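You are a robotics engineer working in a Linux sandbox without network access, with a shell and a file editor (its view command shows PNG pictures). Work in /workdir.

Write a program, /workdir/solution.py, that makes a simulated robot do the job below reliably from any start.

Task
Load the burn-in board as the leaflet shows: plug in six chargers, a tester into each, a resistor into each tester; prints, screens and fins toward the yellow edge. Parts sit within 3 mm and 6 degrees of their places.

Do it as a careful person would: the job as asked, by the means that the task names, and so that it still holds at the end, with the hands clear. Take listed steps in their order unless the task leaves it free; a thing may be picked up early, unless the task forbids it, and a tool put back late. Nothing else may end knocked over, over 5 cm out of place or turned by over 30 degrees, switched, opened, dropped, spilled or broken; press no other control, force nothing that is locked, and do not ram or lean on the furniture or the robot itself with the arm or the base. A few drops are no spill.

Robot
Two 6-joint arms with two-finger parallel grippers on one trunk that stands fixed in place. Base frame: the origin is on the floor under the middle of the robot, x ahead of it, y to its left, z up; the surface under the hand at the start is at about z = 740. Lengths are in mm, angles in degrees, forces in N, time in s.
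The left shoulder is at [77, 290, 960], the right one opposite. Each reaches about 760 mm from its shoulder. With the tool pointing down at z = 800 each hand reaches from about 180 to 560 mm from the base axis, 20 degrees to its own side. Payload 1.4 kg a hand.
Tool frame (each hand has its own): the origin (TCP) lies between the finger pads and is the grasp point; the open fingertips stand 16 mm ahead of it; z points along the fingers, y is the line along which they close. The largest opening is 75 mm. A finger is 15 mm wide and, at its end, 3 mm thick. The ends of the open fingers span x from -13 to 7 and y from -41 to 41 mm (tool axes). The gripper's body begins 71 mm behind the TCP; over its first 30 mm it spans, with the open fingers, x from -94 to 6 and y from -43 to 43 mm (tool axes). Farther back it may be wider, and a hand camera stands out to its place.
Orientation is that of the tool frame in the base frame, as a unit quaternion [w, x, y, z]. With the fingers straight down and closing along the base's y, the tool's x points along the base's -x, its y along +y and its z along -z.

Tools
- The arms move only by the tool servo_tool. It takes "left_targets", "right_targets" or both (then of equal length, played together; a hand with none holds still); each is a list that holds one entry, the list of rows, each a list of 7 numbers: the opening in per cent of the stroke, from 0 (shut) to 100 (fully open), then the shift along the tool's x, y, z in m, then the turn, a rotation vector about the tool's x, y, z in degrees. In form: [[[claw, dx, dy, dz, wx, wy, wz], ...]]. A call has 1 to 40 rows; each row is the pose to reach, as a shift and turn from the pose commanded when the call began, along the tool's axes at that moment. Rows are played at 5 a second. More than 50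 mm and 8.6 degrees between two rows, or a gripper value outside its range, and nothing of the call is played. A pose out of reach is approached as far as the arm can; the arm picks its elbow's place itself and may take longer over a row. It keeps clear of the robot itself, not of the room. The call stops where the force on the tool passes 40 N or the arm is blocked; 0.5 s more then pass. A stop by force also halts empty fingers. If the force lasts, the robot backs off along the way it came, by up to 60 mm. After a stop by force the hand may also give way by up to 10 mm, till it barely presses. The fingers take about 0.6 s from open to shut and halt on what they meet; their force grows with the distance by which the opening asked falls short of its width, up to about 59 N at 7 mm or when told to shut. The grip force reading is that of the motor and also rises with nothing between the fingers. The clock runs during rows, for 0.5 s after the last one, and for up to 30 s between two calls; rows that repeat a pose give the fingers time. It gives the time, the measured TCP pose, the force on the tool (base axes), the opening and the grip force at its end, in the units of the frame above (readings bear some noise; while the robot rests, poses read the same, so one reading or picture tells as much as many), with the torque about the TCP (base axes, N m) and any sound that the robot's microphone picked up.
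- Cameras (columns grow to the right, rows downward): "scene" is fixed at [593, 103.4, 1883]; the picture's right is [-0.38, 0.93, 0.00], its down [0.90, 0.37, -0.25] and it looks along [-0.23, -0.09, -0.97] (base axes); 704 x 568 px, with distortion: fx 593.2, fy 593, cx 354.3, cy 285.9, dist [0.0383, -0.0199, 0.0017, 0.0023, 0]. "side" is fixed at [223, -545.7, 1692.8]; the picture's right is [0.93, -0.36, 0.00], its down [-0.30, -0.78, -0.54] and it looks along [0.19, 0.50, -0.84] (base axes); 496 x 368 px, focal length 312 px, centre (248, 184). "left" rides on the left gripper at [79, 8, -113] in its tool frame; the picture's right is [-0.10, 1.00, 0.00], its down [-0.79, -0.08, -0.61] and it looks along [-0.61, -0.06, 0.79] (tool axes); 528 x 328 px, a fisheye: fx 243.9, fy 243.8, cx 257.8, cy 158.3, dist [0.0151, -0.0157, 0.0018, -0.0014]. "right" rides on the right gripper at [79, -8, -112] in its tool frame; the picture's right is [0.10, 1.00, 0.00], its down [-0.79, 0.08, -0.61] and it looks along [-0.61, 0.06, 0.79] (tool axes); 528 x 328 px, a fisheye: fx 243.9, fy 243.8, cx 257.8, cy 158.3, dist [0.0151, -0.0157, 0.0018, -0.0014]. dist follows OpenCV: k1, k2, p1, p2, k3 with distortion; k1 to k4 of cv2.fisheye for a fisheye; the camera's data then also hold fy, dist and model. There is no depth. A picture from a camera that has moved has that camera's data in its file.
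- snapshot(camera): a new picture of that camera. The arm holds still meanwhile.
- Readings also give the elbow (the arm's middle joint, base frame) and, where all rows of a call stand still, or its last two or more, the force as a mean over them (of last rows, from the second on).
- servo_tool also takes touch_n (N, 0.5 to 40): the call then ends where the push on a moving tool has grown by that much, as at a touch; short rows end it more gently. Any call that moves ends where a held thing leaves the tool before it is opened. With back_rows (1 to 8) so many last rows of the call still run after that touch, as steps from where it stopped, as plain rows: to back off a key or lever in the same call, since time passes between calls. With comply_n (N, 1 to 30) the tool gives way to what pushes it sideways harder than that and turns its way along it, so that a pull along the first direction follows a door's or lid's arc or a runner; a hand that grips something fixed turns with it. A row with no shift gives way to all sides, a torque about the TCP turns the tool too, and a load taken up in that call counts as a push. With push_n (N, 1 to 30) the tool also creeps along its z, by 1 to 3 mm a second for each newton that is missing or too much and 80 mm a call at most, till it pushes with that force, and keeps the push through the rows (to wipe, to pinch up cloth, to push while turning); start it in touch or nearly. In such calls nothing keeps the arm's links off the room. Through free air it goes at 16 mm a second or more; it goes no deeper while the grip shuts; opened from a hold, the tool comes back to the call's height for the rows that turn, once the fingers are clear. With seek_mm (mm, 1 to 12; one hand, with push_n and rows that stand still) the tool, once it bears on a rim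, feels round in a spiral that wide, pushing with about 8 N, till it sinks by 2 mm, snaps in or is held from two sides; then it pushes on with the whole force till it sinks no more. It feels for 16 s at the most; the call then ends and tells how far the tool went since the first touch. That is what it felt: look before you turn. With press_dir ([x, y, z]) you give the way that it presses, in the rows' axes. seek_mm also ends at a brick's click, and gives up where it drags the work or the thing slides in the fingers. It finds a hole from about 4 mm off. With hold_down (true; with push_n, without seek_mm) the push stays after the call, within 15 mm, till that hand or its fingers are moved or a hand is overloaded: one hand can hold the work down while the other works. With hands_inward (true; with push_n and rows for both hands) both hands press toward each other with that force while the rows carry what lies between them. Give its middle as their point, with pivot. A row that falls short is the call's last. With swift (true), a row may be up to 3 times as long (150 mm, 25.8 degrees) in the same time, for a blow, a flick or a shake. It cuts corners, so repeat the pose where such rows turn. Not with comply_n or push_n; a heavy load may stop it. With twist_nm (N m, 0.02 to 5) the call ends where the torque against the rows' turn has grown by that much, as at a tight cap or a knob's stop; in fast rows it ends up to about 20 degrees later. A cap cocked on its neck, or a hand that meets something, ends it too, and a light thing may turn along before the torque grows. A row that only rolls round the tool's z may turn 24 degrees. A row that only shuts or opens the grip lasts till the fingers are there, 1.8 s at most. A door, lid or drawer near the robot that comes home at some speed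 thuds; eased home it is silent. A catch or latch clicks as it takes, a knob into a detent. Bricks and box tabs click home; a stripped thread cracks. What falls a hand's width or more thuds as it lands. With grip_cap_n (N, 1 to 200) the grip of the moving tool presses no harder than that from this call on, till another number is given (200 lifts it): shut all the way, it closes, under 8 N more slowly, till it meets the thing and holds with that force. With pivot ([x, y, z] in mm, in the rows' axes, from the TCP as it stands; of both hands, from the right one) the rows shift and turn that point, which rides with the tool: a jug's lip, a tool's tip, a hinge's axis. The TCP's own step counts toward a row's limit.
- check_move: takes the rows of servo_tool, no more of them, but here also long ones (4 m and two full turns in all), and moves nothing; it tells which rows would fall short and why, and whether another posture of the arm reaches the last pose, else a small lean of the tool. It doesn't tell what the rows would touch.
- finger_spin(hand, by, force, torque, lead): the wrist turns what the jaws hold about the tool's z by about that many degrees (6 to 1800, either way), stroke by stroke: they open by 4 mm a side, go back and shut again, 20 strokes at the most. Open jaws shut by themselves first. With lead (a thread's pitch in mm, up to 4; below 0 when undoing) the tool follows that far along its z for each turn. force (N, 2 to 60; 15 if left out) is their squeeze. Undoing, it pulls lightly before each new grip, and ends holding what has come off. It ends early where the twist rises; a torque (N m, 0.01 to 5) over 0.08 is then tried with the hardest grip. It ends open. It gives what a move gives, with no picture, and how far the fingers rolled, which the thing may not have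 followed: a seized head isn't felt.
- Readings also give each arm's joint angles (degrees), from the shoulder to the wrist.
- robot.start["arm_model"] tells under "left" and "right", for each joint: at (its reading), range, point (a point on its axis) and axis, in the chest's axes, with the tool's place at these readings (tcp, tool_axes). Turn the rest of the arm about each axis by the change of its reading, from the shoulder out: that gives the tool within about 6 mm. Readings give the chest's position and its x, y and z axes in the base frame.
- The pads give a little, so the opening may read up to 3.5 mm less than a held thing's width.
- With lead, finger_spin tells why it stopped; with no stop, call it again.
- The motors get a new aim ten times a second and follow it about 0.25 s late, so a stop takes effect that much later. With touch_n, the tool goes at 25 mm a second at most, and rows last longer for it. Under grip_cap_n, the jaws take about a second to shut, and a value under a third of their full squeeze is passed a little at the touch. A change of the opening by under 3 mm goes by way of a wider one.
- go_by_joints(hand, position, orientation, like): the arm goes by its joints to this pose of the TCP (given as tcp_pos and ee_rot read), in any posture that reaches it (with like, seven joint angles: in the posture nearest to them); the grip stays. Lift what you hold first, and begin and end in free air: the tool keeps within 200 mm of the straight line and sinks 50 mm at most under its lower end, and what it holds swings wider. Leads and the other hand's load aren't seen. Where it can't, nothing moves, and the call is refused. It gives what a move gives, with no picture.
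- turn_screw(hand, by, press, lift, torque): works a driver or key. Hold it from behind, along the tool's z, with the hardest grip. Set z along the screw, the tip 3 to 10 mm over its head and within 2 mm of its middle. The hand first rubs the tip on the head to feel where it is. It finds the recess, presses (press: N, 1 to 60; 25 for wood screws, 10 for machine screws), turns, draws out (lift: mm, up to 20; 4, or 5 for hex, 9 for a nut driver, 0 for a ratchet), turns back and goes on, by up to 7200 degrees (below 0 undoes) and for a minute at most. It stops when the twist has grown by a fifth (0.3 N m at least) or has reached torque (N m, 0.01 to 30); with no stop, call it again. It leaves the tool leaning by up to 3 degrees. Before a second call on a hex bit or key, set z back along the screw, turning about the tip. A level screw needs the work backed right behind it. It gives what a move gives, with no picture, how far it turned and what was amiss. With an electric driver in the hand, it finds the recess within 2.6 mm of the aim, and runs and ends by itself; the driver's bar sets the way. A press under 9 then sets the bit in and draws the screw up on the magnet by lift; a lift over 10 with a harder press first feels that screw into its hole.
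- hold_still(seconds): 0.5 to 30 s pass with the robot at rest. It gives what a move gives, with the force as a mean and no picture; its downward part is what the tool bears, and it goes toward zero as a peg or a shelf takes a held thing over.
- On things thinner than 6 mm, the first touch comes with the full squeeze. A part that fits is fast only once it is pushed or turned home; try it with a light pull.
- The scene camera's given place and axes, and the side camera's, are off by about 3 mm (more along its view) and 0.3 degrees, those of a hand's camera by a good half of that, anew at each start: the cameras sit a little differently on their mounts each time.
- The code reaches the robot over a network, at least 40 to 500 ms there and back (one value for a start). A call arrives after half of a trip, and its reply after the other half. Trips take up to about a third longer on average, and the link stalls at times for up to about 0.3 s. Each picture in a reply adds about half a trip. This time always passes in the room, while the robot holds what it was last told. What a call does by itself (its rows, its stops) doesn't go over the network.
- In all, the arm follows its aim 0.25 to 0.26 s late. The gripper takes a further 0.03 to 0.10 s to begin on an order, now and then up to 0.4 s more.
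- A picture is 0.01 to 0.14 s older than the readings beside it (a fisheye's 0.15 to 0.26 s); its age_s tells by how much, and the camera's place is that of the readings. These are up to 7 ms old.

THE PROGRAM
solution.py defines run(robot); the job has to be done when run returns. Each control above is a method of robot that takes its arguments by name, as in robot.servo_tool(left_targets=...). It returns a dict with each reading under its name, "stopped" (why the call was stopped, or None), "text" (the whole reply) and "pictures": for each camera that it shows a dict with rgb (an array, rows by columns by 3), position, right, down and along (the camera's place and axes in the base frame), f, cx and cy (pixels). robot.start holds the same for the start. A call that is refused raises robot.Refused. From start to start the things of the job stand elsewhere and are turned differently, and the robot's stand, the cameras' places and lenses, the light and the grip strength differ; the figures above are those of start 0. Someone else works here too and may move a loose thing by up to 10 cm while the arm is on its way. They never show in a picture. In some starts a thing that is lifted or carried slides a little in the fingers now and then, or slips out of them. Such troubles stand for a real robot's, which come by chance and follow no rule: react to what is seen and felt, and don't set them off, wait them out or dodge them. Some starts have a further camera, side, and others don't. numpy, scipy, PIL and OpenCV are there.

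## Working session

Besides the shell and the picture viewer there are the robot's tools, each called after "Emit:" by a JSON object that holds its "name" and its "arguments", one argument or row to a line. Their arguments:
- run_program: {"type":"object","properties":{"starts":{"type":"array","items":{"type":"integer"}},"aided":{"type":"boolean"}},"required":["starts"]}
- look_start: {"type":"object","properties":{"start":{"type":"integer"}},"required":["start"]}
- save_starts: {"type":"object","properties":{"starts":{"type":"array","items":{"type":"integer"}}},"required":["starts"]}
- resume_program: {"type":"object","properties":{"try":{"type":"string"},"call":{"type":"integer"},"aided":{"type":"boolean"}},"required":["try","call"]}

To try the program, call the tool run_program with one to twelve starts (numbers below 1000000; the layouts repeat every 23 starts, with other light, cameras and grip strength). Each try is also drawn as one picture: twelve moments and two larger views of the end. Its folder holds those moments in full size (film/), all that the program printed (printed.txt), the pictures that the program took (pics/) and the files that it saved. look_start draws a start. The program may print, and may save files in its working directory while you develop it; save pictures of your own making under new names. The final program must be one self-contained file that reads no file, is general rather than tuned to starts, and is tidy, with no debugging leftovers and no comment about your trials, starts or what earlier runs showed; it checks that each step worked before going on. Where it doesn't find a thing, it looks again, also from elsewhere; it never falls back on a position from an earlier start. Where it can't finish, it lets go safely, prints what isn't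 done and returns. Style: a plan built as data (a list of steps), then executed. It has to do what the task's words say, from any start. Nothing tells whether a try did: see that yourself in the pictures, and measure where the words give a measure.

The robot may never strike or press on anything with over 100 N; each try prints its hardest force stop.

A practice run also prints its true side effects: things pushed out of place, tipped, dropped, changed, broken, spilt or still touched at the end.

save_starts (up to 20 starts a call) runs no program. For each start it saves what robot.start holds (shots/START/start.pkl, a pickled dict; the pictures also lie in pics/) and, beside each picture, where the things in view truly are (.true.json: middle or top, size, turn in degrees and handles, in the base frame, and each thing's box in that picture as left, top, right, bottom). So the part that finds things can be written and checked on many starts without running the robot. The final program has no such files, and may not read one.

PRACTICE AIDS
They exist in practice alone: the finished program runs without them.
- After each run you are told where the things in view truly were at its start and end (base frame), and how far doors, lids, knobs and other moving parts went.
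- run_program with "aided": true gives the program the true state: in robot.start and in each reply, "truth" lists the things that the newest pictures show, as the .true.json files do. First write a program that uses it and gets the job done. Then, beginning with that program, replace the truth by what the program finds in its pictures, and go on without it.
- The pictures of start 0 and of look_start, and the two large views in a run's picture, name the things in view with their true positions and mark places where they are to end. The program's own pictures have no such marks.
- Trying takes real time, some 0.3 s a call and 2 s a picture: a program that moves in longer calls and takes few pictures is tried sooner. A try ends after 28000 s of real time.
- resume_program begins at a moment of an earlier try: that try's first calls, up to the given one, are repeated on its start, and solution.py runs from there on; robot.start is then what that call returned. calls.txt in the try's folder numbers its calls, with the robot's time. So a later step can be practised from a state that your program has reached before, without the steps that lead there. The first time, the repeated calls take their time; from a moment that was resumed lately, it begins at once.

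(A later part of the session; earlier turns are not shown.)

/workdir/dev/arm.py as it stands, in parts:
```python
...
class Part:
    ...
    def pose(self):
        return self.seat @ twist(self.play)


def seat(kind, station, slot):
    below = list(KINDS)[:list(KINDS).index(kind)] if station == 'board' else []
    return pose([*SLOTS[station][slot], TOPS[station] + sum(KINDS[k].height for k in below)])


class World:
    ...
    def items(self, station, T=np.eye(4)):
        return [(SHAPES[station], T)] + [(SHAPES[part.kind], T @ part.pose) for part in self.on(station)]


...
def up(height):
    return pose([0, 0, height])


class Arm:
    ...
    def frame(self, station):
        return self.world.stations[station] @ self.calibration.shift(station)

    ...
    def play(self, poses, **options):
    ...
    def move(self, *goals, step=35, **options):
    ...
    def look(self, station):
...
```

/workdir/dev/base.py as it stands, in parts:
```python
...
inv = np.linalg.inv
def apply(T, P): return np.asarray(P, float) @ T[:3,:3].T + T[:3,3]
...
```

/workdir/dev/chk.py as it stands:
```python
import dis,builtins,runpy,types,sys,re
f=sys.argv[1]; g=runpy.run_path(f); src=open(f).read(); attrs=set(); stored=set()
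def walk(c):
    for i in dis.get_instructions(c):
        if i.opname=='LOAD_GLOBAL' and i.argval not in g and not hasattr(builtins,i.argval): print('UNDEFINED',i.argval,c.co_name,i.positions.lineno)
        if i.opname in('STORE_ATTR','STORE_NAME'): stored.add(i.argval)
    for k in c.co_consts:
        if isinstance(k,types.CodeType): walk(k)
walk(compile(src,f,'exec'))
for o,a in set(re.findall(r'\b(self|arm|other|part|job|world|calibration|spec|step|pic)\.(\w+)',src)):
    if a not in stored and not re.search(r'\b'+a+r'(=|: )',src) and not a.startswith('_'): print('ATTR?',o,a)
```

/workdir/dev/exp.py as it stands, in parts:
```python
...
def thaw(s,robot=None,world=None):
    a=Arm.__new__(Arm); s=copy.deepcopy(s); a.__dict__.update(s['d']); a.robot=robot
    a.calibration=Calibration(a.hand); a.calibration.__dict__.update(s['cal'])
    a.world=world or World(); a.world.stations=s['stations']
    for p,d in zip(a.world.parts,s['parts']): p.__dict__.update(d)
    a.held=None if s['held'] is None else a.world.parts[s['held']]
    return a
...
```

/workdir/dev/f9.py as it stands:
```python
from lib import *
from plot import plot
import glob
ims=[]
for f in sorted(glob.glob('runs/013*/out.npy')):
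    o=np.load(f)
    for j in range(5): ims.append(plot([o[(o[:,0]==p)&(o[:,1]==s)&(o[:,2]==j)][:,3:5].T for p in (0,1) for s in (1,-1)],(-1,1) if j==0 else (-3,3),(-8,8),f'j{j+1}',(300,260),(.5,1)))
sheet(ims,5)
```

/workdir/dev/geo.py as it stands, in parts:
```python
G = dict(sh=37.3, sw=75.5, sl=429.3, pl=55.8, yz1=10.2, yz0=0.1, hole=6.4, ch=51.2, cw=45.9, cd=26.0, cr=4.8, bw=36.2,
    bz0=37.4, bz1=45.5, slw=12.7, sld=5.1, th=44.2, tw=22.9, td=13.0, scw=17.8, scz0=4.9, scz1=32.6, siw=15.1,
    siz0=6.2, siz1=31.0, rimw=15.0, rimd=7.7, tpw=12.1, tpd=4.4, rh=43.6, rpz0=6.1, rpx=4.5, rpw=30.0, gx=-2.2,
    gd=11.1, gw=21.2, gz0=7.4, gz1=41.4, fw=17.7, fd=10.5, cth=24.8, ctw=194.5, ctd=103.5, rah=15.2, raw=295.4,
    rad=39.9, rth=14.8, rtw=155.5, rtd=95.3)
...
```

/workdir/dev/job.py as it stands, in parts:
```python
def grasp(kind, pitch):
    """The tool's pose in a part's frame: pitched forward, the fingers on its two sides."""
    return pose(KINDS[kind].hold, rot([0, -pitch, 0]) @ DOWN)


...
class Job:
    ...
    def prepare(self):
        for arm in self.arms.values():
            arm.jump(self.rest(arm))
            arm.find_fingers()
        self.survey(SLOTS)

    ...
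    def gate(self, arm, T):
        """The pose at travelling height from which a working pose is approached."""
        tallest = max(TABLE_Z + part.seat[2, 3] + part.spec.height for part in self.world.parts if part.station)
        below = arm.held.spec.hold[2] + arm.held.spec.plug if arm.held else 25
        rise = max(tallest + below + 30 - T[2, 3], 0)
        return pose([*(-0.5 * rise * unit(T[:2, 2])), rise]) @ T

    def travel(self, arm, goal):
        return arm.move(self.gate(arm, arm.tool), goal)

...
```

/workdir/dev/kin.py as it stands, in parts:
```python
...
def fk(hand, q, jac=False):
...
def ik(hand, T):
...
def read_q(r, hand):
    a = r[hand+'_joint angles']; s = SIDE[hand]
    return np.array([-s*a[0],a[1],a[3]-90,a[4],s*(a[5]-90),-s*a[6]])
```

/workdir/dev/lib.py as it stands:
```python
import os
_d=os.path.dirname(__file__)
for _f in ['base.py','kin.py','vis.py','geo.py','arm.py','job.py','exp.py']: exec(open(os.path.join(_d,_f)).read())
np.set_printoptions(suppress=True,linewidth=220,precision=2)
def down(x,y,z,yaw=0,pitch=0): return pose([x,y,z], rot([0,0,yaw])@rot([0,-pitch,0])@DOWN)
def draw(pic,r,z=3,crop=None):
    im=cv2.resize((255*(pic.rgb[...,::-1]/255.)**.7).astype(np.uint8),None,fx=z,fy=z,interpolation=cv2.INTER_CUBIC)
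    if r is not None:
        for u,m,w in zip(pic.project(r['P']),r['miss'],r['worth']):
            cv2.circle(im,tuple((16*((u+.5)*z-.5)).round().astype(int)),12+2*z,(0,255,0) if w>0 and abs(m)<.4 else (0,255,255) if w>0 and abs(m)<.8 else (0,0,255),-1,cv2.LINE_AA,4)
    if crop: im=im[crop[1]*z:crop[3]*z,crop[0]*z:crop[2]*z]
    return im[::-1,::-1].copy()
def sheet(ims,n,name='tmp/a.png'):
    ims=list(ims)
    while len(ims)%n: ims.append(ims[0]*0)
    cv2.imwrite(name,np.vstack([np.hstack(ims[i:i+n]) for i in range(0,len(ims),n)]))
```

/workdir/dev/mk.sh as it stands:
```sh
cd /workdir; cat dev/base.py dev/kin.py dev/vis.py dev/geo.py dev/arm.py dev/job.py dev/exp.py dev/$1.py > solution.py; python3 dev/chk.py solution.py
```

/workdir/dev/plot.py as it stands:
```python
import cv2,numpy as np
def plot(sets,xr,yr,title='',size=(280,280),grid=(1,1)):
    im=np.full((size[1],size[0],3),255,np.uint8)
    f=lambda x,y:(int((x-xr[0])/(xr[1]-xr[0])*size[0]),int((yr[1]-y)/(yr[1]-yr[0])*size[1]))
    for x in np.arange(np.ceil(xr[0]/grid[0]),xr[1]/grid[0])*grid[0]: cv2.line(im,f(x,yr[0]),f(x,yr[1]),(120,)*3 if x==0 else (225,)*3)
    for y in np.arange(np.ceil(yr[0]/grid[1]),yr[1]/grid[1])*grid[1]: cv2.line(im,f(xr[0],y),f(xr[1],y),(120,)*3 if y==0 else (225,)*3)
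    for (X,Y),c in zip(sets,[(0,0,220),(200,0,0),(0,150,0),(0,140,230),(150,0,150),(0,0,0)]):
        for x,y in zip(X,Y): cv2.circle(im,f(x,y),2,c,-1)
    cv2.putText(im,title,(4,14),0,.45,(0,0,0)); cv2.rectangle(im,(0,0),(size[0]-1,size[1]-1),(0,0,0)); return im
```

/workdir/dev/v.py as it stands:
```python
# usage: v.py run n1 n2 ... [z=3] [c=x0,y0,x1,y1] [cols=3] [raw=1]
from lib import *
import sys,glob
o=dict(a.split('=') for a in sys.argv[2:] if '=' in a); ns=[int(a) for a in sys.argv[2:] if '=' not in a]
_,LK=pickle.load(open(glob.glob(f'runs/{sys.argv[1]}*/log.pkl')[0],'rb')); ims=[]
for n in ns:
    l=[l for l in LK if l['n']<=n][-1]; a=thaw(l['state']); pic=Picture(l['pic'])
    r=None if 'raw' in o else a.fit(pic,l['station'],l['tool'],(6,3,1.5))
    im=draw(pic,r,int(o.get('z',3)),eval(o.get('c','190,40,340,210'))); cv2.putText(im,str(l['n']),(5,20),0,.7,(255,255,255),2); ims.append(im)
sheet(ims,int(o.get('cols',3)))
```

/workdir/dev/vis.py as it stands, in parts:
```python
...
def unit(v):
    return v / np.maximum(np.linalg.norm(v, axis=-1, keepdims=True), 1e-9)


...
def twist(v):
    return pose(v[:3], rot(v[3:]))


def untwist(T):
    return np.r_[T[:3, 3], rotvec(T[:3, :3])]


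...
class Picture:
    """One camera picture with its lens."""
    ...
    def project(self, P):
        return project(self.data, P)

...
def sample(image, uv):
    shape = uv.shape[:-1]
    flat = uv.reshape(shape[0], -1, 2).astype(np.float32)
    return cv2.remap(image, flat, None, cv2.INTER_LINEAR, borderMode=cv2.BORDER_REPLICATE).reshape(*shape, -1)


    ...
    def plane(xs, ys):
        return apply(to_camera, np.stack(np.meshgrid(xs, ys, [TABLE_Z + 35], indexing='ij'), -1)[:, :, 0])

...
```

Emit:
{"name": "run_program", "arguments": {
  "starts": [0,1,2]
}}

```text
start 0: the program ran to its end; ended at 316 s after 306 calls; force stops 0; side effects: none; picture: runs/013_start0/film.png
truly, at the start (base frame, mm): new charger middle [476.0, 425.0, 780.0], turned -105.0 degrees; usb tester middle [507.0, 49.0, 771.0], turned -92.0 degrees; load resistor middle [415.0, -290.0, 771.0], turned -78.0 degrees; new charger middle [458.0, 359.0, 780.0], turned -105.0 degrees; usb tester middle [505.0, -1.0, 771.0], turned -92.0 degrees; load resistor middle [427.0, -343.0, 771.0], turned -78.0 degrees; new charger middle [441.0, 293.0, 780.0], turned -105.0 degrees; usb tester middle [504.0, -51.0, 771.0], turned -92.0 degrees; load resistor middle [439.0, -397.0, 771.0], turned -78.0 degrees; new charger middle [536.0, 409.0, 780.0], turned -105.0 degrees; usb tester middle [502.0, -101.0, 771.0], turned -92.0 degrees; load resistor middle [471.0, -277.0, 771.0], turned -78.0 degrees; new charger middle [518.0, 343.0, 780.0], turned -105.0 degrees; usb tester middle [500.0, -151.0, 771.0], turned -92.0 degrees; load resistor middle [483.0, -331.0, 771.0], turned -78.0 degrees; new charger middle [501.0, 277.0, 780.0], turned -105.0 degrees
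truly, at the end (base frame, mm): new charger middle [476.0, 425.0, 780.0], turned -105.0 degrees; usb tester middle [507.0, 49.0, 771.0], turned -92.0 degrees; load resistor middle [415.0, -290.0, 771.0], turned -78.0 degrees; new charger middle [458.0, 359.0, 780.0], turned -105.0 degrees; usb tester middle [505.0, -1.0, 771.0], turned -92.0 degrees; load resistor middle [427.0, -343.0, 771.0], turned -78.0 degrees; new charger middle [441.0, 293.0, 780.0], turned -105.0 degrees; usb tester middle [504.0, -51.0, 771.0], turned -92.0 degrees; load resistor middle [439.0, -397.0, 771.0], turned -78.0 degrees; new charger middle [536.0, 409.0, 780.0], turned -105.0 degrees; usb tester middle [502.0, -101.0, 771.0], turned -92.0 degrees; load resistor middle [471.0, -277.0, 771.0], turned -78.0 degrees; new charger middle [518.0, 343.0, 780.0], turned -105.0 degrees; usb tester middle [500.0, -151.0, 771.0], turned -92.0 degrees; load resistor middle [483.0, -331.0, 771.0], turned -78.0 degrees; new charger middle [501.0, 277.0, 780.0], turned -105.0 degrees

start 1: the program ran to its end; ended at 270 s after 306 calls; force stops 0; side effects: none; picture: runs/013_start1/film.png
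truly, at the start (base frame, mm): new charger middle [365.0, 359.0, 780.0], turned -51.0 degrees; usb tester middle [483.0, 20.0, 771.0], turned -98.0 degrees; load resistor middle [467.0, -324.0, 771.0], turned -119.0 degrees; new charger middle [408.0, 306.0, 780.0], turned -51.0 degrees; usb tester middle [476.0, -29.0, 771.0], turned -98.0 degrees; load resistor middle [440.0, -372.0, 771.0], turned -119.0 degrees; new charger middle [450.0, 253.0, 780.0], turned -51.0 degrees; usb tester middle [469.0, -79.0, 771.0], turned -98.0 degrees; load resistor middle [413.0, -420.0, 771.0], turned -119.0 degrees; new charger middle [413.0, 398.0, 780.0], turned -51.0 degrees; usb tester middle [462.0, -128.0, 771.0], turned -98.0 degrees; load resistor middle [518.0, -353.0, 771.0], turned -119.0 degrees; new charger middle [456.0, 345.0, 780.0], turned -51.0 degrees; usb tester middle [455.0, -178.0, 771.0], turned -98.0 degrees; load resistor middle [491.0, -401.0, 771.0], turned -119.0 degrees; new charger middle [498.0, 292.0, 780.0], turned -51.0 degrees
truly, at the end (base frame, mm): new charger middle [365.0, 359.0, 780.0], turned -51.0 degrees; usb tester middle [483.0, 20.0, 771.0], turned -98.0 degrees; load resistor middle [467.0, -324.0, 771.0], turned -119.0 degrees; new charger middle [408.0, 306.0, 780.0], turned -51.0 degrees; usb tester middle [476.0, -29.0, 771.0], turned -98.0 degrees; load resistor middle [440.0, -372.0, 771.0], turned -119.0 degrees; new charger middle [450.0, 253.0, 780.0], turned -51.0 degrees; usb tester middle [469.0, -79.0, 771.0], turned -98.0 degrees; load resistor middle [413.0, -420.0, 771.0], turned -119.0 degrees; new charger middle [413.0, 398.0, 780.0], turned -51.0 degrees; usb tester middle [462.0, -128.0, 771.0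], turned -98.0 degrees; load resistor middle [518.0, -353.0, 771.0], turned -119.0 degrees; new charger middle [456.0, 345.0, 780.0], turned -51.0 degrees; usb tester middle [455.0, -178.0, 771.0], turned -98.0 degrees; load resistor middle [491.0, -401.0, 771.0], turned -119.0 degrees; new charger middle [498.0, 292.0, 780.0], turned -51.0 degrees

start 2: the program ran to its end; ended at 316 s after 306 calls; force stops 0; side effects: none; picture: runs/013_start2/film.png
truly, at the start (base frame, mm): new charger middle [488.0, 324.0, 780.0], turned -105.0 degrees; usb tester middle [481.0, 20.0, 771.0], turned -88.0 degrees; load resistor middle [621.0, -356.0, 771.0], turned -67.0 degrees; new charger middle [470.0, 259.0, 780.0], turned -105.0 degrees; usb tester middle [482.0, -30.0, 771.0], turned -88.0 degrees; load resistor middle [642.0, -406.0, 771.0], turned -67.0 degrees; new charger middle [452.0, 193.0, 780.0], turned -105.0 degrees; usb tester middle [484.0, -80.0, 771.0], turned -88.0 degrees; load resistor middle [664.0, -457.0, 771.0], turned -67.0 degrees; new charger middle [548.0, 308.0, 780.0], turned -105.0 degrees; usb tester middle [486.0, -130.0, 771.0], turned -88.0 degrees; load resistor middle [674.0, -333.0, 771.0], turned -67.0 degrees; new charger middle [529.0, 242.0, 780.0], turned -105.0 degrees; usb tester middle [487.0, -180.0, 771.0], turned -88.0 degrees; load resistor middle [696.0, -384.0, 771.0], turned -67.0 degrees; new charger middle [511.0, 177.0, 780.0], turned -105.0 degrees
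truly, at the end (base frame, mm): new charger middle [488.0, 324.0, 780.0], turned -105.0 degrees; usb tester middle [481.0, 20.0, 771.0], turned -88.0 degrees; load resistor middle [621.0, -356.0, 771.0], turned -67.0 degrees; new charger middle [470.0, 259.0, 780.0], turned -105.0 degrees; usb tester middle [482.0, -30.0, 771.0], turned -88.0 degrees; load resistor middle [642.0, -406.0, 771.0], turned -67.0 degrees; new charger middle [452.0, 193.0, 780.0], turned -105.0 degrees; usb tester middle [484.0, -80.0, 771.0], turned -88.0 degrees; load resistor middle [664.0, -457.0, 771.0], turned -67.0 degrees; new charger middle [548.0, 308.0, 780.0], turned -105.0 degrees; usb tester middle [486.0, -130.0, 771.0], turned -88.0 degrees; load resistor middle [674.0, -333.0, 771.0], turned -67.0 degrees; new charger middle [529.0, 242.0, 780.0], turned -105.0 degrees; usb tester middle [487.0, -180.0, 771.0], turned -88.0 degrees; load resistor middle [696.0, -384.0, 771.0], turned -67.0 degrees; new charger middle [511.0, 177.0, 780.0], turned -105.0 degrees
```

```bash
cd /workdir; python3 dev/f9.py; cat runs/013*/printed.txt | cut -c1-100
```

```text
128.82102632522583 306                                                                              
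115.32555508613586 306                                                                              
129.29935264587402 306                                                                              
```

View /workdir/tmp/a.png

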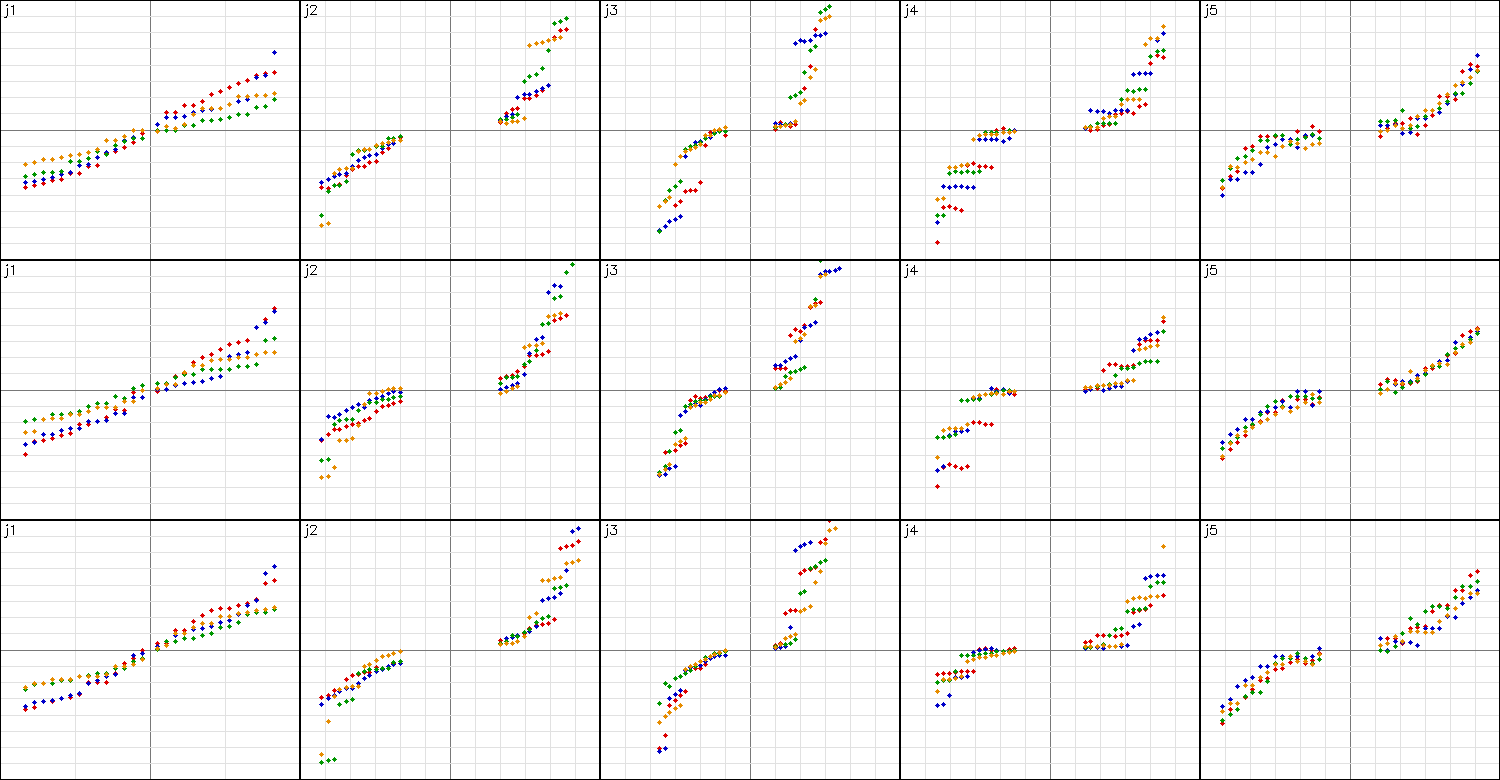

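```bash
cd /workdir && cat > dev/e9.py <<'EOF'
def main(robot):
    job=Job(robot); job.prepare(); a=job.arms['left']; I=np.eye(6); out=[]; QUIET[0]=1
    g=lambda h: up(h)@a.frame('board')@seat('charger','board',0)@grasp('charger',33)
    job.travel(a,job.gate(a,g(70))); a.look('board'); a.move(g(30)); a.look('board'); a.move(g(20)); a.look('board')
    for j,(ds,n) in {0:(.12,10),1:(.3,8),2:(.25,8),3:(.3,8),4:(.3,8),5:(.3,6)}.items():
        for sg in (1,-1):
            q0=a.q
            for amp in list(sg*ds*np.arange(n+1))+[None,None]:
                a.play([fk(a.hand,a.q if amp is None else q0+I[j]*amp)]); a.look('board')
                out.append(dict(j=j,sg=sg,amp=amp,q=a.q,rq=read_q(a.reply,'left'),cmd=ik('left',a.command),T=job.world.stations['board']@inv(a.frame('board'))@a.tool,F=a.force,M=a.reply['left_wrist_torque']))
    pickle.dump(out,open('out.pkl','wb')); print(' '*2500)
EOF
sh dev/mk.sh e9
```

```text
ATTR? pic get
```

Emit:
{"name": "run_program", "arguments": {
  "starts": [0,2]
}}

```text
start 0: the program ran to its end; ended at 213 s after 275 calls; force stops 0; side effects: none; picture: runs/014_start0/film.png
truly, at the start (base frame, mm): new charger middle [476.0, 425.0, 780.0], turned -105.0 degrees; usb tester middle [507.0, 49.0, 771.0], turned -92.0 degrees; load resistor middle [415.0, -290.0, 771.0], turned -78.0 degrees; new charger middle [458.0, 359.0, 780.0], turned -105.0 degrees; usb tester middle [505.0, -1.0, 771.0], turned -92.0 degrees; load resistor middle [427.0, -343.0, 771.0], turned -78.0 degrees; new charger middle [441.0, 293.0, 780.0], turned -105.0 degrees; usb tester middle [504.0, -51.0, 771.0], turned -92.0 degrees; load resistor middle [439.0, -397.0, 771.0], turned -78.0 degrees; new charger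 middle [536.0, 409.0, 780.0], turned -105.0 degrees; usb tester middle [502.0, -101.0, 771.0], turned -92.0 degrees; load resistor middle [471.0, -277.0, 771.0], turned -78.0 degrees; new charger middle [518.0, 343.0, 780.0], turned -105.0 degrees; usb tester middle [500.0, -151.0, 771.0], turned -92.0 degrees; load resistor middle [483.0, -331.0, 771.0], turned -78.0 degrees; new charger middle [501.0, 277.0, 780.0], turned -105.0 degrees
truly, at the end (base frame, mm): new charger middle [476.0, 425.0, 780.0], turned -105.0 degrees; usb tester middle [507.0, 49.0, 771.0], turned -92.0 degrees; load resistor middle [415.0, -290.0, 771.0], turned -78.0 degrees; new charger middle [458.0, 359.0, 780.0], turned -105.0 degrees; usb tester middle [505.0, -1.0, 771.0], turned -92.0 degrees; load resistor middle [427.0, -343.0, 771.0], turned -78.0 degrees; new charger middle [441.0, 293.0, 780.0], turned -105.0 degrees; usb tester middle [504.0, -51.0, 771.0], turned -92.0 degrees; load resistor middle [439.0, -397.0, 771.0], turned -78.0 degrees; new charger middle [536.0, 409.0, 780.0], turned -105.0 degrees; usb tester middle [502.0, -101.0, 771.0], turned -92.0 degrees; load resistor middle [471.0, -277.0, 771.0], turned -78.0 degrees; new charger middle [518.0, 343.0, 780.0], turned -105.0 degrees; usb tester middle [500.0, -151.0, 771.0], turned -92.0 degrees; load resistor middle [483.0, -331.0, 771.0], turned -78.0 degrees; new charger middle [501.0, 277.0, 780.0], turned -105.0 degrees

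start 2: the program ran to its end; ended at 214 s after 275 calls; force stops 0; side effects: none; picture: runs/014_start2/film.png
truly, at the start (base frame, mm): new charger middle [488.0, 324.0, 780.0], turned -105.0 degrees; usb tester middle [481.0, 20.0, 771.0], turned -88.0 degrees; load resistor middle [621.0, -356.0, 771.0], turned -67.0 degrees; new charger middle [470.0, 259.0, 780.0], turned -105.0 degrees; usb tester middle [482.0, -30.0, 771.0], turned -88.0 degrees; load resistor middle [642.0, -406.0, 771.0], turned -67.0 degrees; new charger middle [452.0, 193.0, 780.0], turned -105.0 degrees; usb tester middle [484.0, -80.0, 771.0], turned -88.0 degrees; load resistor middle [664.0, -457.0, 771.0], turned -67.0 degrees; new charger middle [548.0, 308.0, 780.0], turned -105.0 degrees; usb tester middle [486.0, -130.0, 771.0], turned -88.0 degrees; load resistor middle [674.0, -333.0, 771.0], turned -67.0 degrees; new charger middle [529.0, 242.0, 780.0], turned -105.0 degrees; usb tester middle [487.0, -180.0, 771.0], turned -88.0 degrees; load resistor middle [696.0, -384.0, 771.0], turned -67.0 degrees; new charger middle [511.0, 177.0, 780.0], turned -105.0 degrees
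truly, at the end (base frame, mm): new charger middle [488.0, 324.0, 780.0], turned -105.0 degrees; usb tester middle [481.0, 20.0, 771.0], turned -88.0 degrees; load resistor middle [621.0, -356.0, 771.0], turned -67.0 degrees; new charger middle [470.0, 259.0, 780.0], turned -105.0 degrees; usb tester middle [482.0, -30.0, 771.0], turned -88.0 degrees; load resistor middle [642.0, -406.0, 771.0], turned -67.0 degrees; new charger middle [452.0, 193.0, 780.0], turned -105.0 degrees; usb tester middle [484.0, -80.0, 771.0], turned -88.0 degrees; load resistor middle [664.0, -457.0, 771.0], turned -67.0 degrees; new charger middle [548.0, 308.0, 780.0], turned -105.0 degrees; usb tester middle [486.0, -130.0, 771.0], turned -88.0 degrees; load resistor middle [674.0, -333.0, 771.0], turned -67.0 degrees; new charger middle [529.0, 242.0, 780.0], turned -105.0 degrees; usb tester middle [487.0, -180.0, 771.0], turned -88.0 degrees; load resistor middle [696.0, -384.0, 771.0], turned -67.0 degrees; new charger middle [511.0, 177.0, 780.0], turned -105.0 degrees
```

```bash
cd /workdir; cat > dev/f10.py <<'EOF'
from lib import *
from plot import plot
import glob
ims=[]
for f in sorted(glob.glob('runs/014*/out.pkl')):
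    O=pickle.load(open(f,'rb')); A=[];B=[]
    for j in range(6):
        o=[r for r in O if r['j']==j]; T,J=fk('left',o[0]['q'],True); lev=np.radians(np.linalg.norm(J[:3,j])); u=unit(J[:3,j])
        if j<5:
            rd=np.array([(fk('left',r['q'])-T)[:3,3]@u for r in o])/lev; tr=np.array([(r['T']-o[0]['T'])[:3,3]@u for r in o])/lev
        else:
            rd=np.array([r['rq'][5]-o[0]['rq'][5] for r in o]); tr=np.array([untwist(inv(o[0]['T'])@r['T'])[5] for r in o])
        cm=np.array([r['cmd'][j]-o[0]['q'][j] for r in o])
        A.append(plot([(cm,rd*lev),(cm,tr*lev)],(-1.5,1.5) if j==0 else (-3,3),(-8,8),f'j{j+1} read(red) true(blue)',(260,260),(.5,1)))
        B.append(plot([(cm-rd,rd-tr)],(-1,1) if j==0 else (-2.5,2.5),(-.6,.6),f'read-true vs cmd-read',(260,220),(.5,.1)))
    ims+=[np.vstack([a,b]) for a,b in zip(A,B)]
sheet(ims,6)
EOF
python3 dev/f10.py
```

```text
(no output)
```

View /workdir/tmp/a.png

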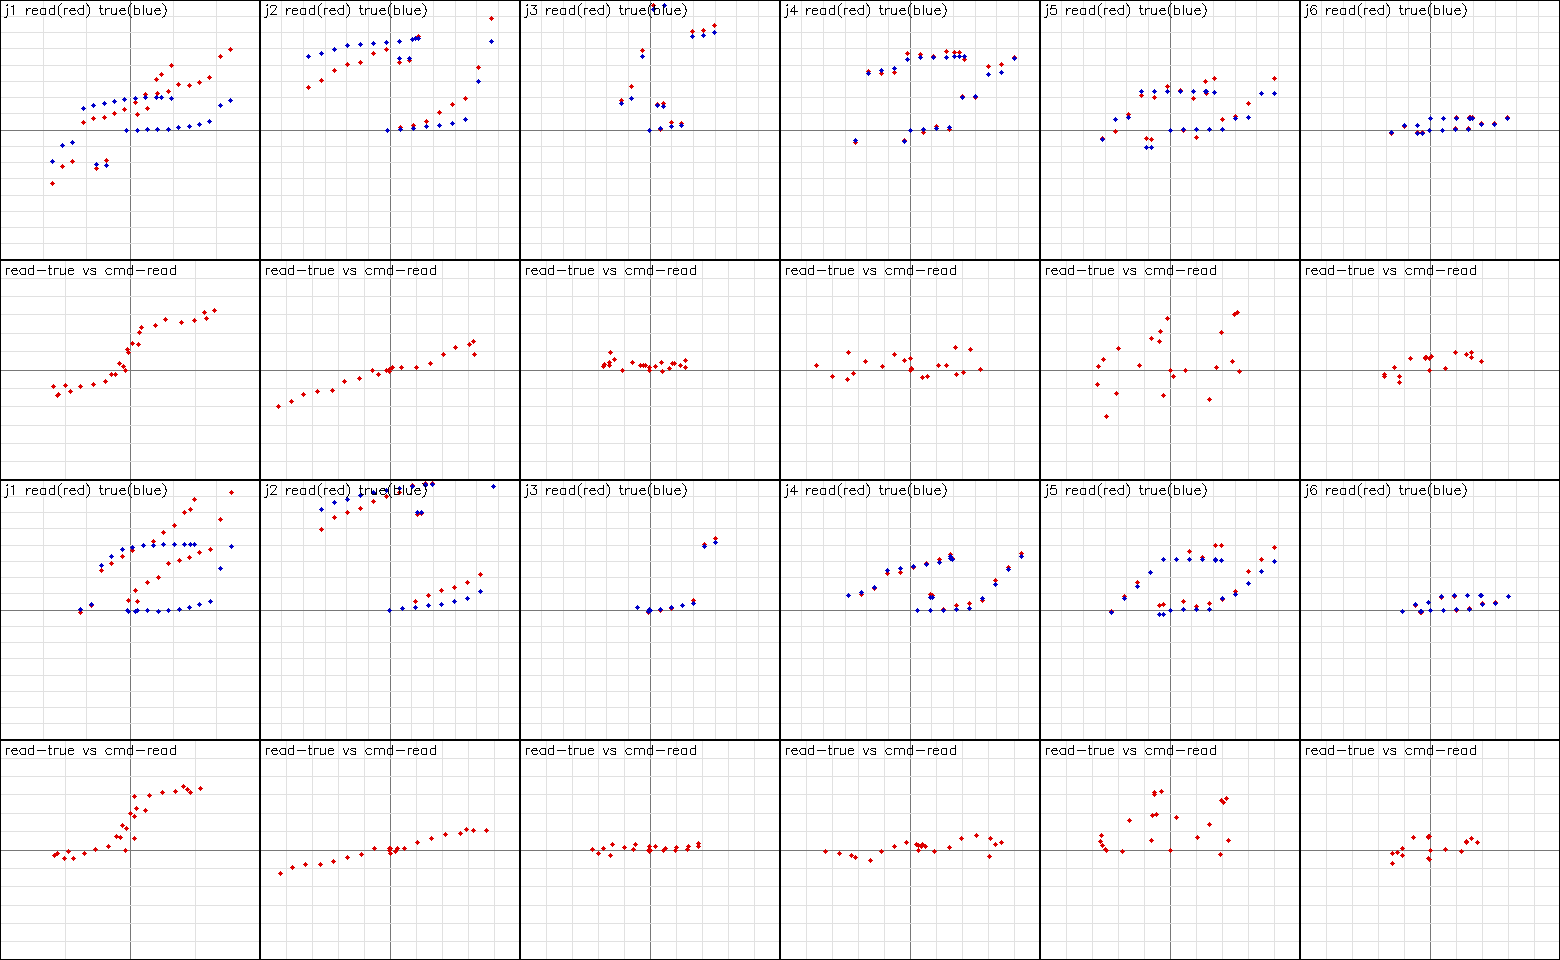

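```bash
cd /workdir && python3 dev/v.py 011_start0 41 43 49 123 c=130,0,390,230 z=3 cols=2
```

```text
(no output)
```

View /workdir/tmp/a.png

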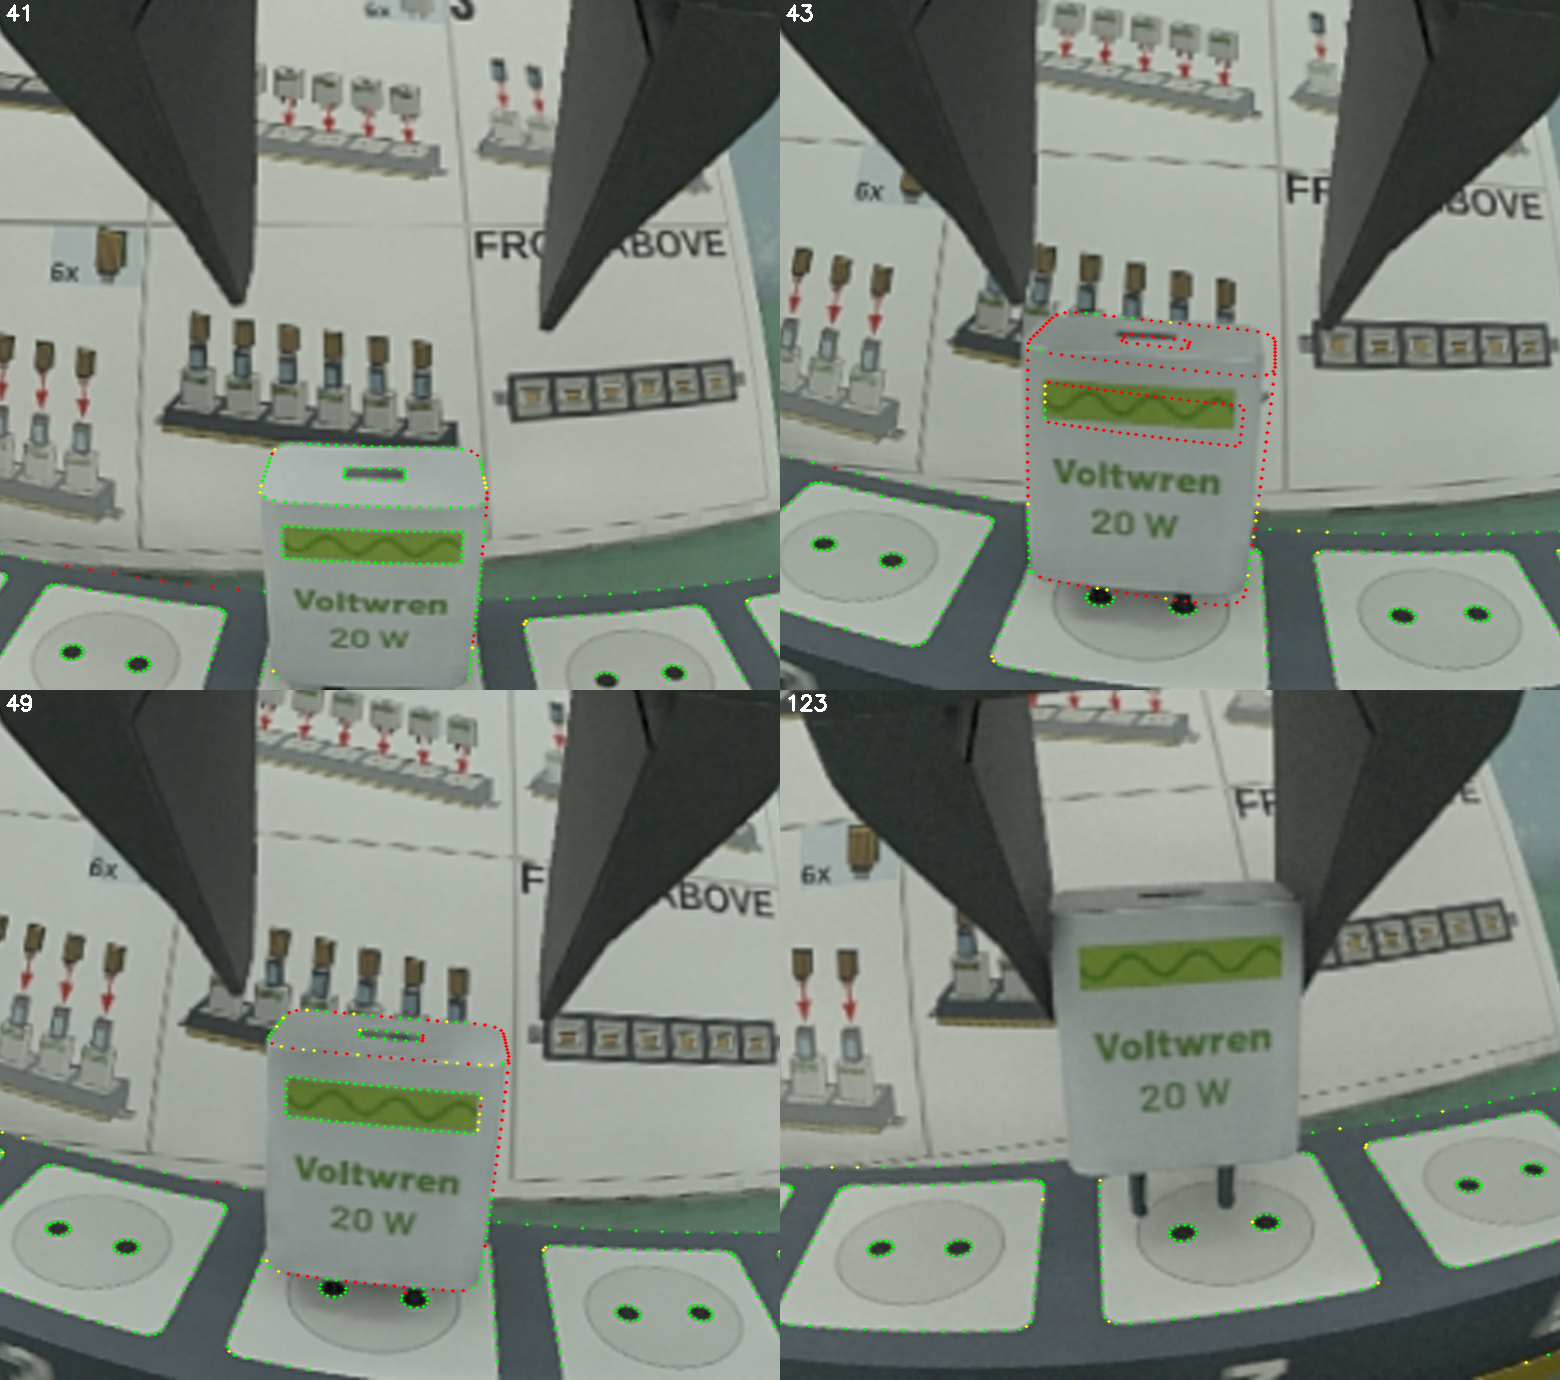

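```bash
cd /workdir && cat > dev/t1.py <<'EOF'
from lib import *
import glob
_,LK=pickle.load(open(glob.glob('runs/008*/log.pkl')[0],'rb'))
print([(l['n'],l['station'][0],l['state']['held']) for l in LK][:40])
ims=[]
for l in [l for l in LK if l['state']['held']==6][:6]:
    ims.append(draw(Picture(l['pic']),None,4,(205,40,325,190)))
sheet(ims,3)
EOF
python3 dev/t1.py
```

```text
[(2, 'b', 2), (4, 'b', 2), (6, 'b', 2), (8, 'b', 2), (10, 'b', 2), (13, 'b', None), (15, 'b', None), (17, 't', None), (19, 't', None), (21, 't', None), (23, 't', None), (25, 't', None), (28, 't', None), (30, 't', 6), (32, 't', 6), (34, 'b', 6), (36, 'b', 6), (38, 'b', 6), (40, 'b', 6), (42, 'b', 6), (44, 'b', 6), (46, 'b', 6), (48, 'b', 6), (50, 'b', 6), (52, 'b', 6), (54, 'b', 6), (56, 'b', 6), (58, 'b', 6), (60, 'b', 6), (62, 'b', 6), (64, 'b', 6), (66, 'b', 6), (68, 'b', 6), (70, 'b', 6), (72, 'b', 6), (74, 'b', 6), (76, 'b', 6), (78, 'b', 6), (80, 'b', 6), (82, 'b', 6)]
```

View /workdir/tmp/a.png

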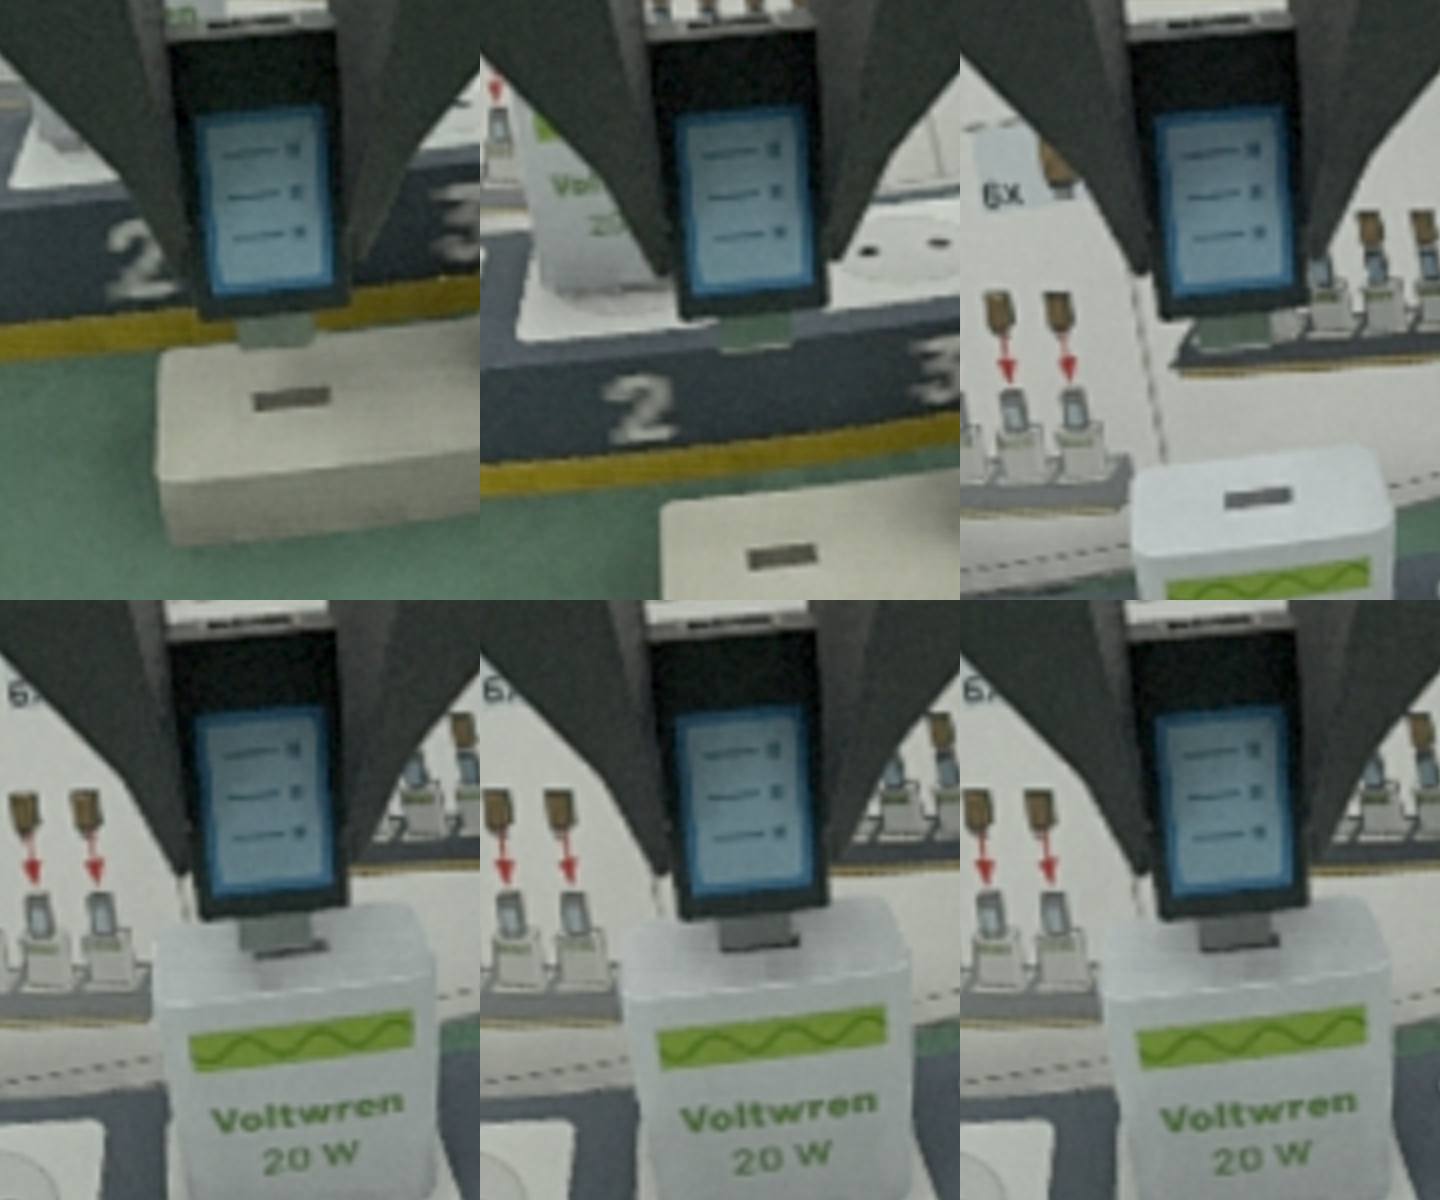

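```bash
cd /workdir && cat > dev/t2.py <<'EOF'
from lib import *
import glob
def rect(pic,T,plane,a,b,z=12):
    # rectified view of plane ('x',v) or ('z',v) in frame T (camera)
    ys=np.arange(a[1],a[0],-1/z); ws=np.arange(b[1],b[0],-1/z); Y,W=np.meshgrid(ys,ws); C=np.full_like(Y,plane[1])
    P=np.stack([C,Y,W] if plane[0]=='x' else [W,Y,C],-1)
    im=np.clip(255*(sample(pic.rgb,pic.project(apply(T,P)))[...,::-1]/200)**.8,0,255).astype(np.uint8).copy()
    for y in range(int(a[0]),int(a[1])+1,2):
        for w in range(int(b[0]),int(b[1])+1,2): cv2.circle(im,(int((a[1]-y)*z),int((b[1]-w)*z)),1+(y%10==0 and w%10==0),(0,0,255),-1)
    return im
if __name__=='__main__':
  _,LK=pickle.load(open(glob.glob('runs/008*/log.pkl')[0],'rb')); ims=[]
  for n in (32,34,36):
    l=[l for l in LK if l['n']==n][0]; a=thaw(l['state']); pic=Picture(l['pic'])
    ims.append(rect(pic,inv(a.mount)@a.load,('x',-2.25),(-16,16),(-24,8)))
  for n in (30,):
    l=[l for l in LK if l['n']==n][0]; a=thaw(l['state']); pic=Picture(l['pic'])
    ims.append(rect(pic,inv(l['tool']@twist(l['x'][:6])@a.mount)@pose([0,125,G['rah']]),('z',0),(-16,16),(-16,16)))
  _,LK=pickle.load(open(glob.glob('runs/011_start0/log.pkl')[0],'rb'))
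  for n in (20,62,123):
    l=[l for l in LK if l['n']==n][0]; a=thaw(l['state']); pic=Picture(l['pic'])
    ims.append(rect(pic,inv(a.mount)@a.load,('x',0),(-16,16),(-24,8)))
  l=[l for l in LK if l['n']==96][0]; a=thaw(l['state']); pic=Picture(l['pic'])
  ims.append(rect(pic,inv(l['tool']@twist(l['x'][:6])@a.mount)@pose([-31,68,G['cth']]),('z',0),(-16,16),(-16,16)))
  sheet(ims,4)
EOF
python3 dev/t2.py
```

```text
Traceback (most recent call last):
  File "/workdir/dev/t2.py", line 15, in <module>
    ims.append(rect(pic,inv(a.mount)@a.load,('x',-2.25),(-16,16),(-24,8)))
                                     ^^^^^^
AttributeError: 'Arm' object has no attribute 'load'
```

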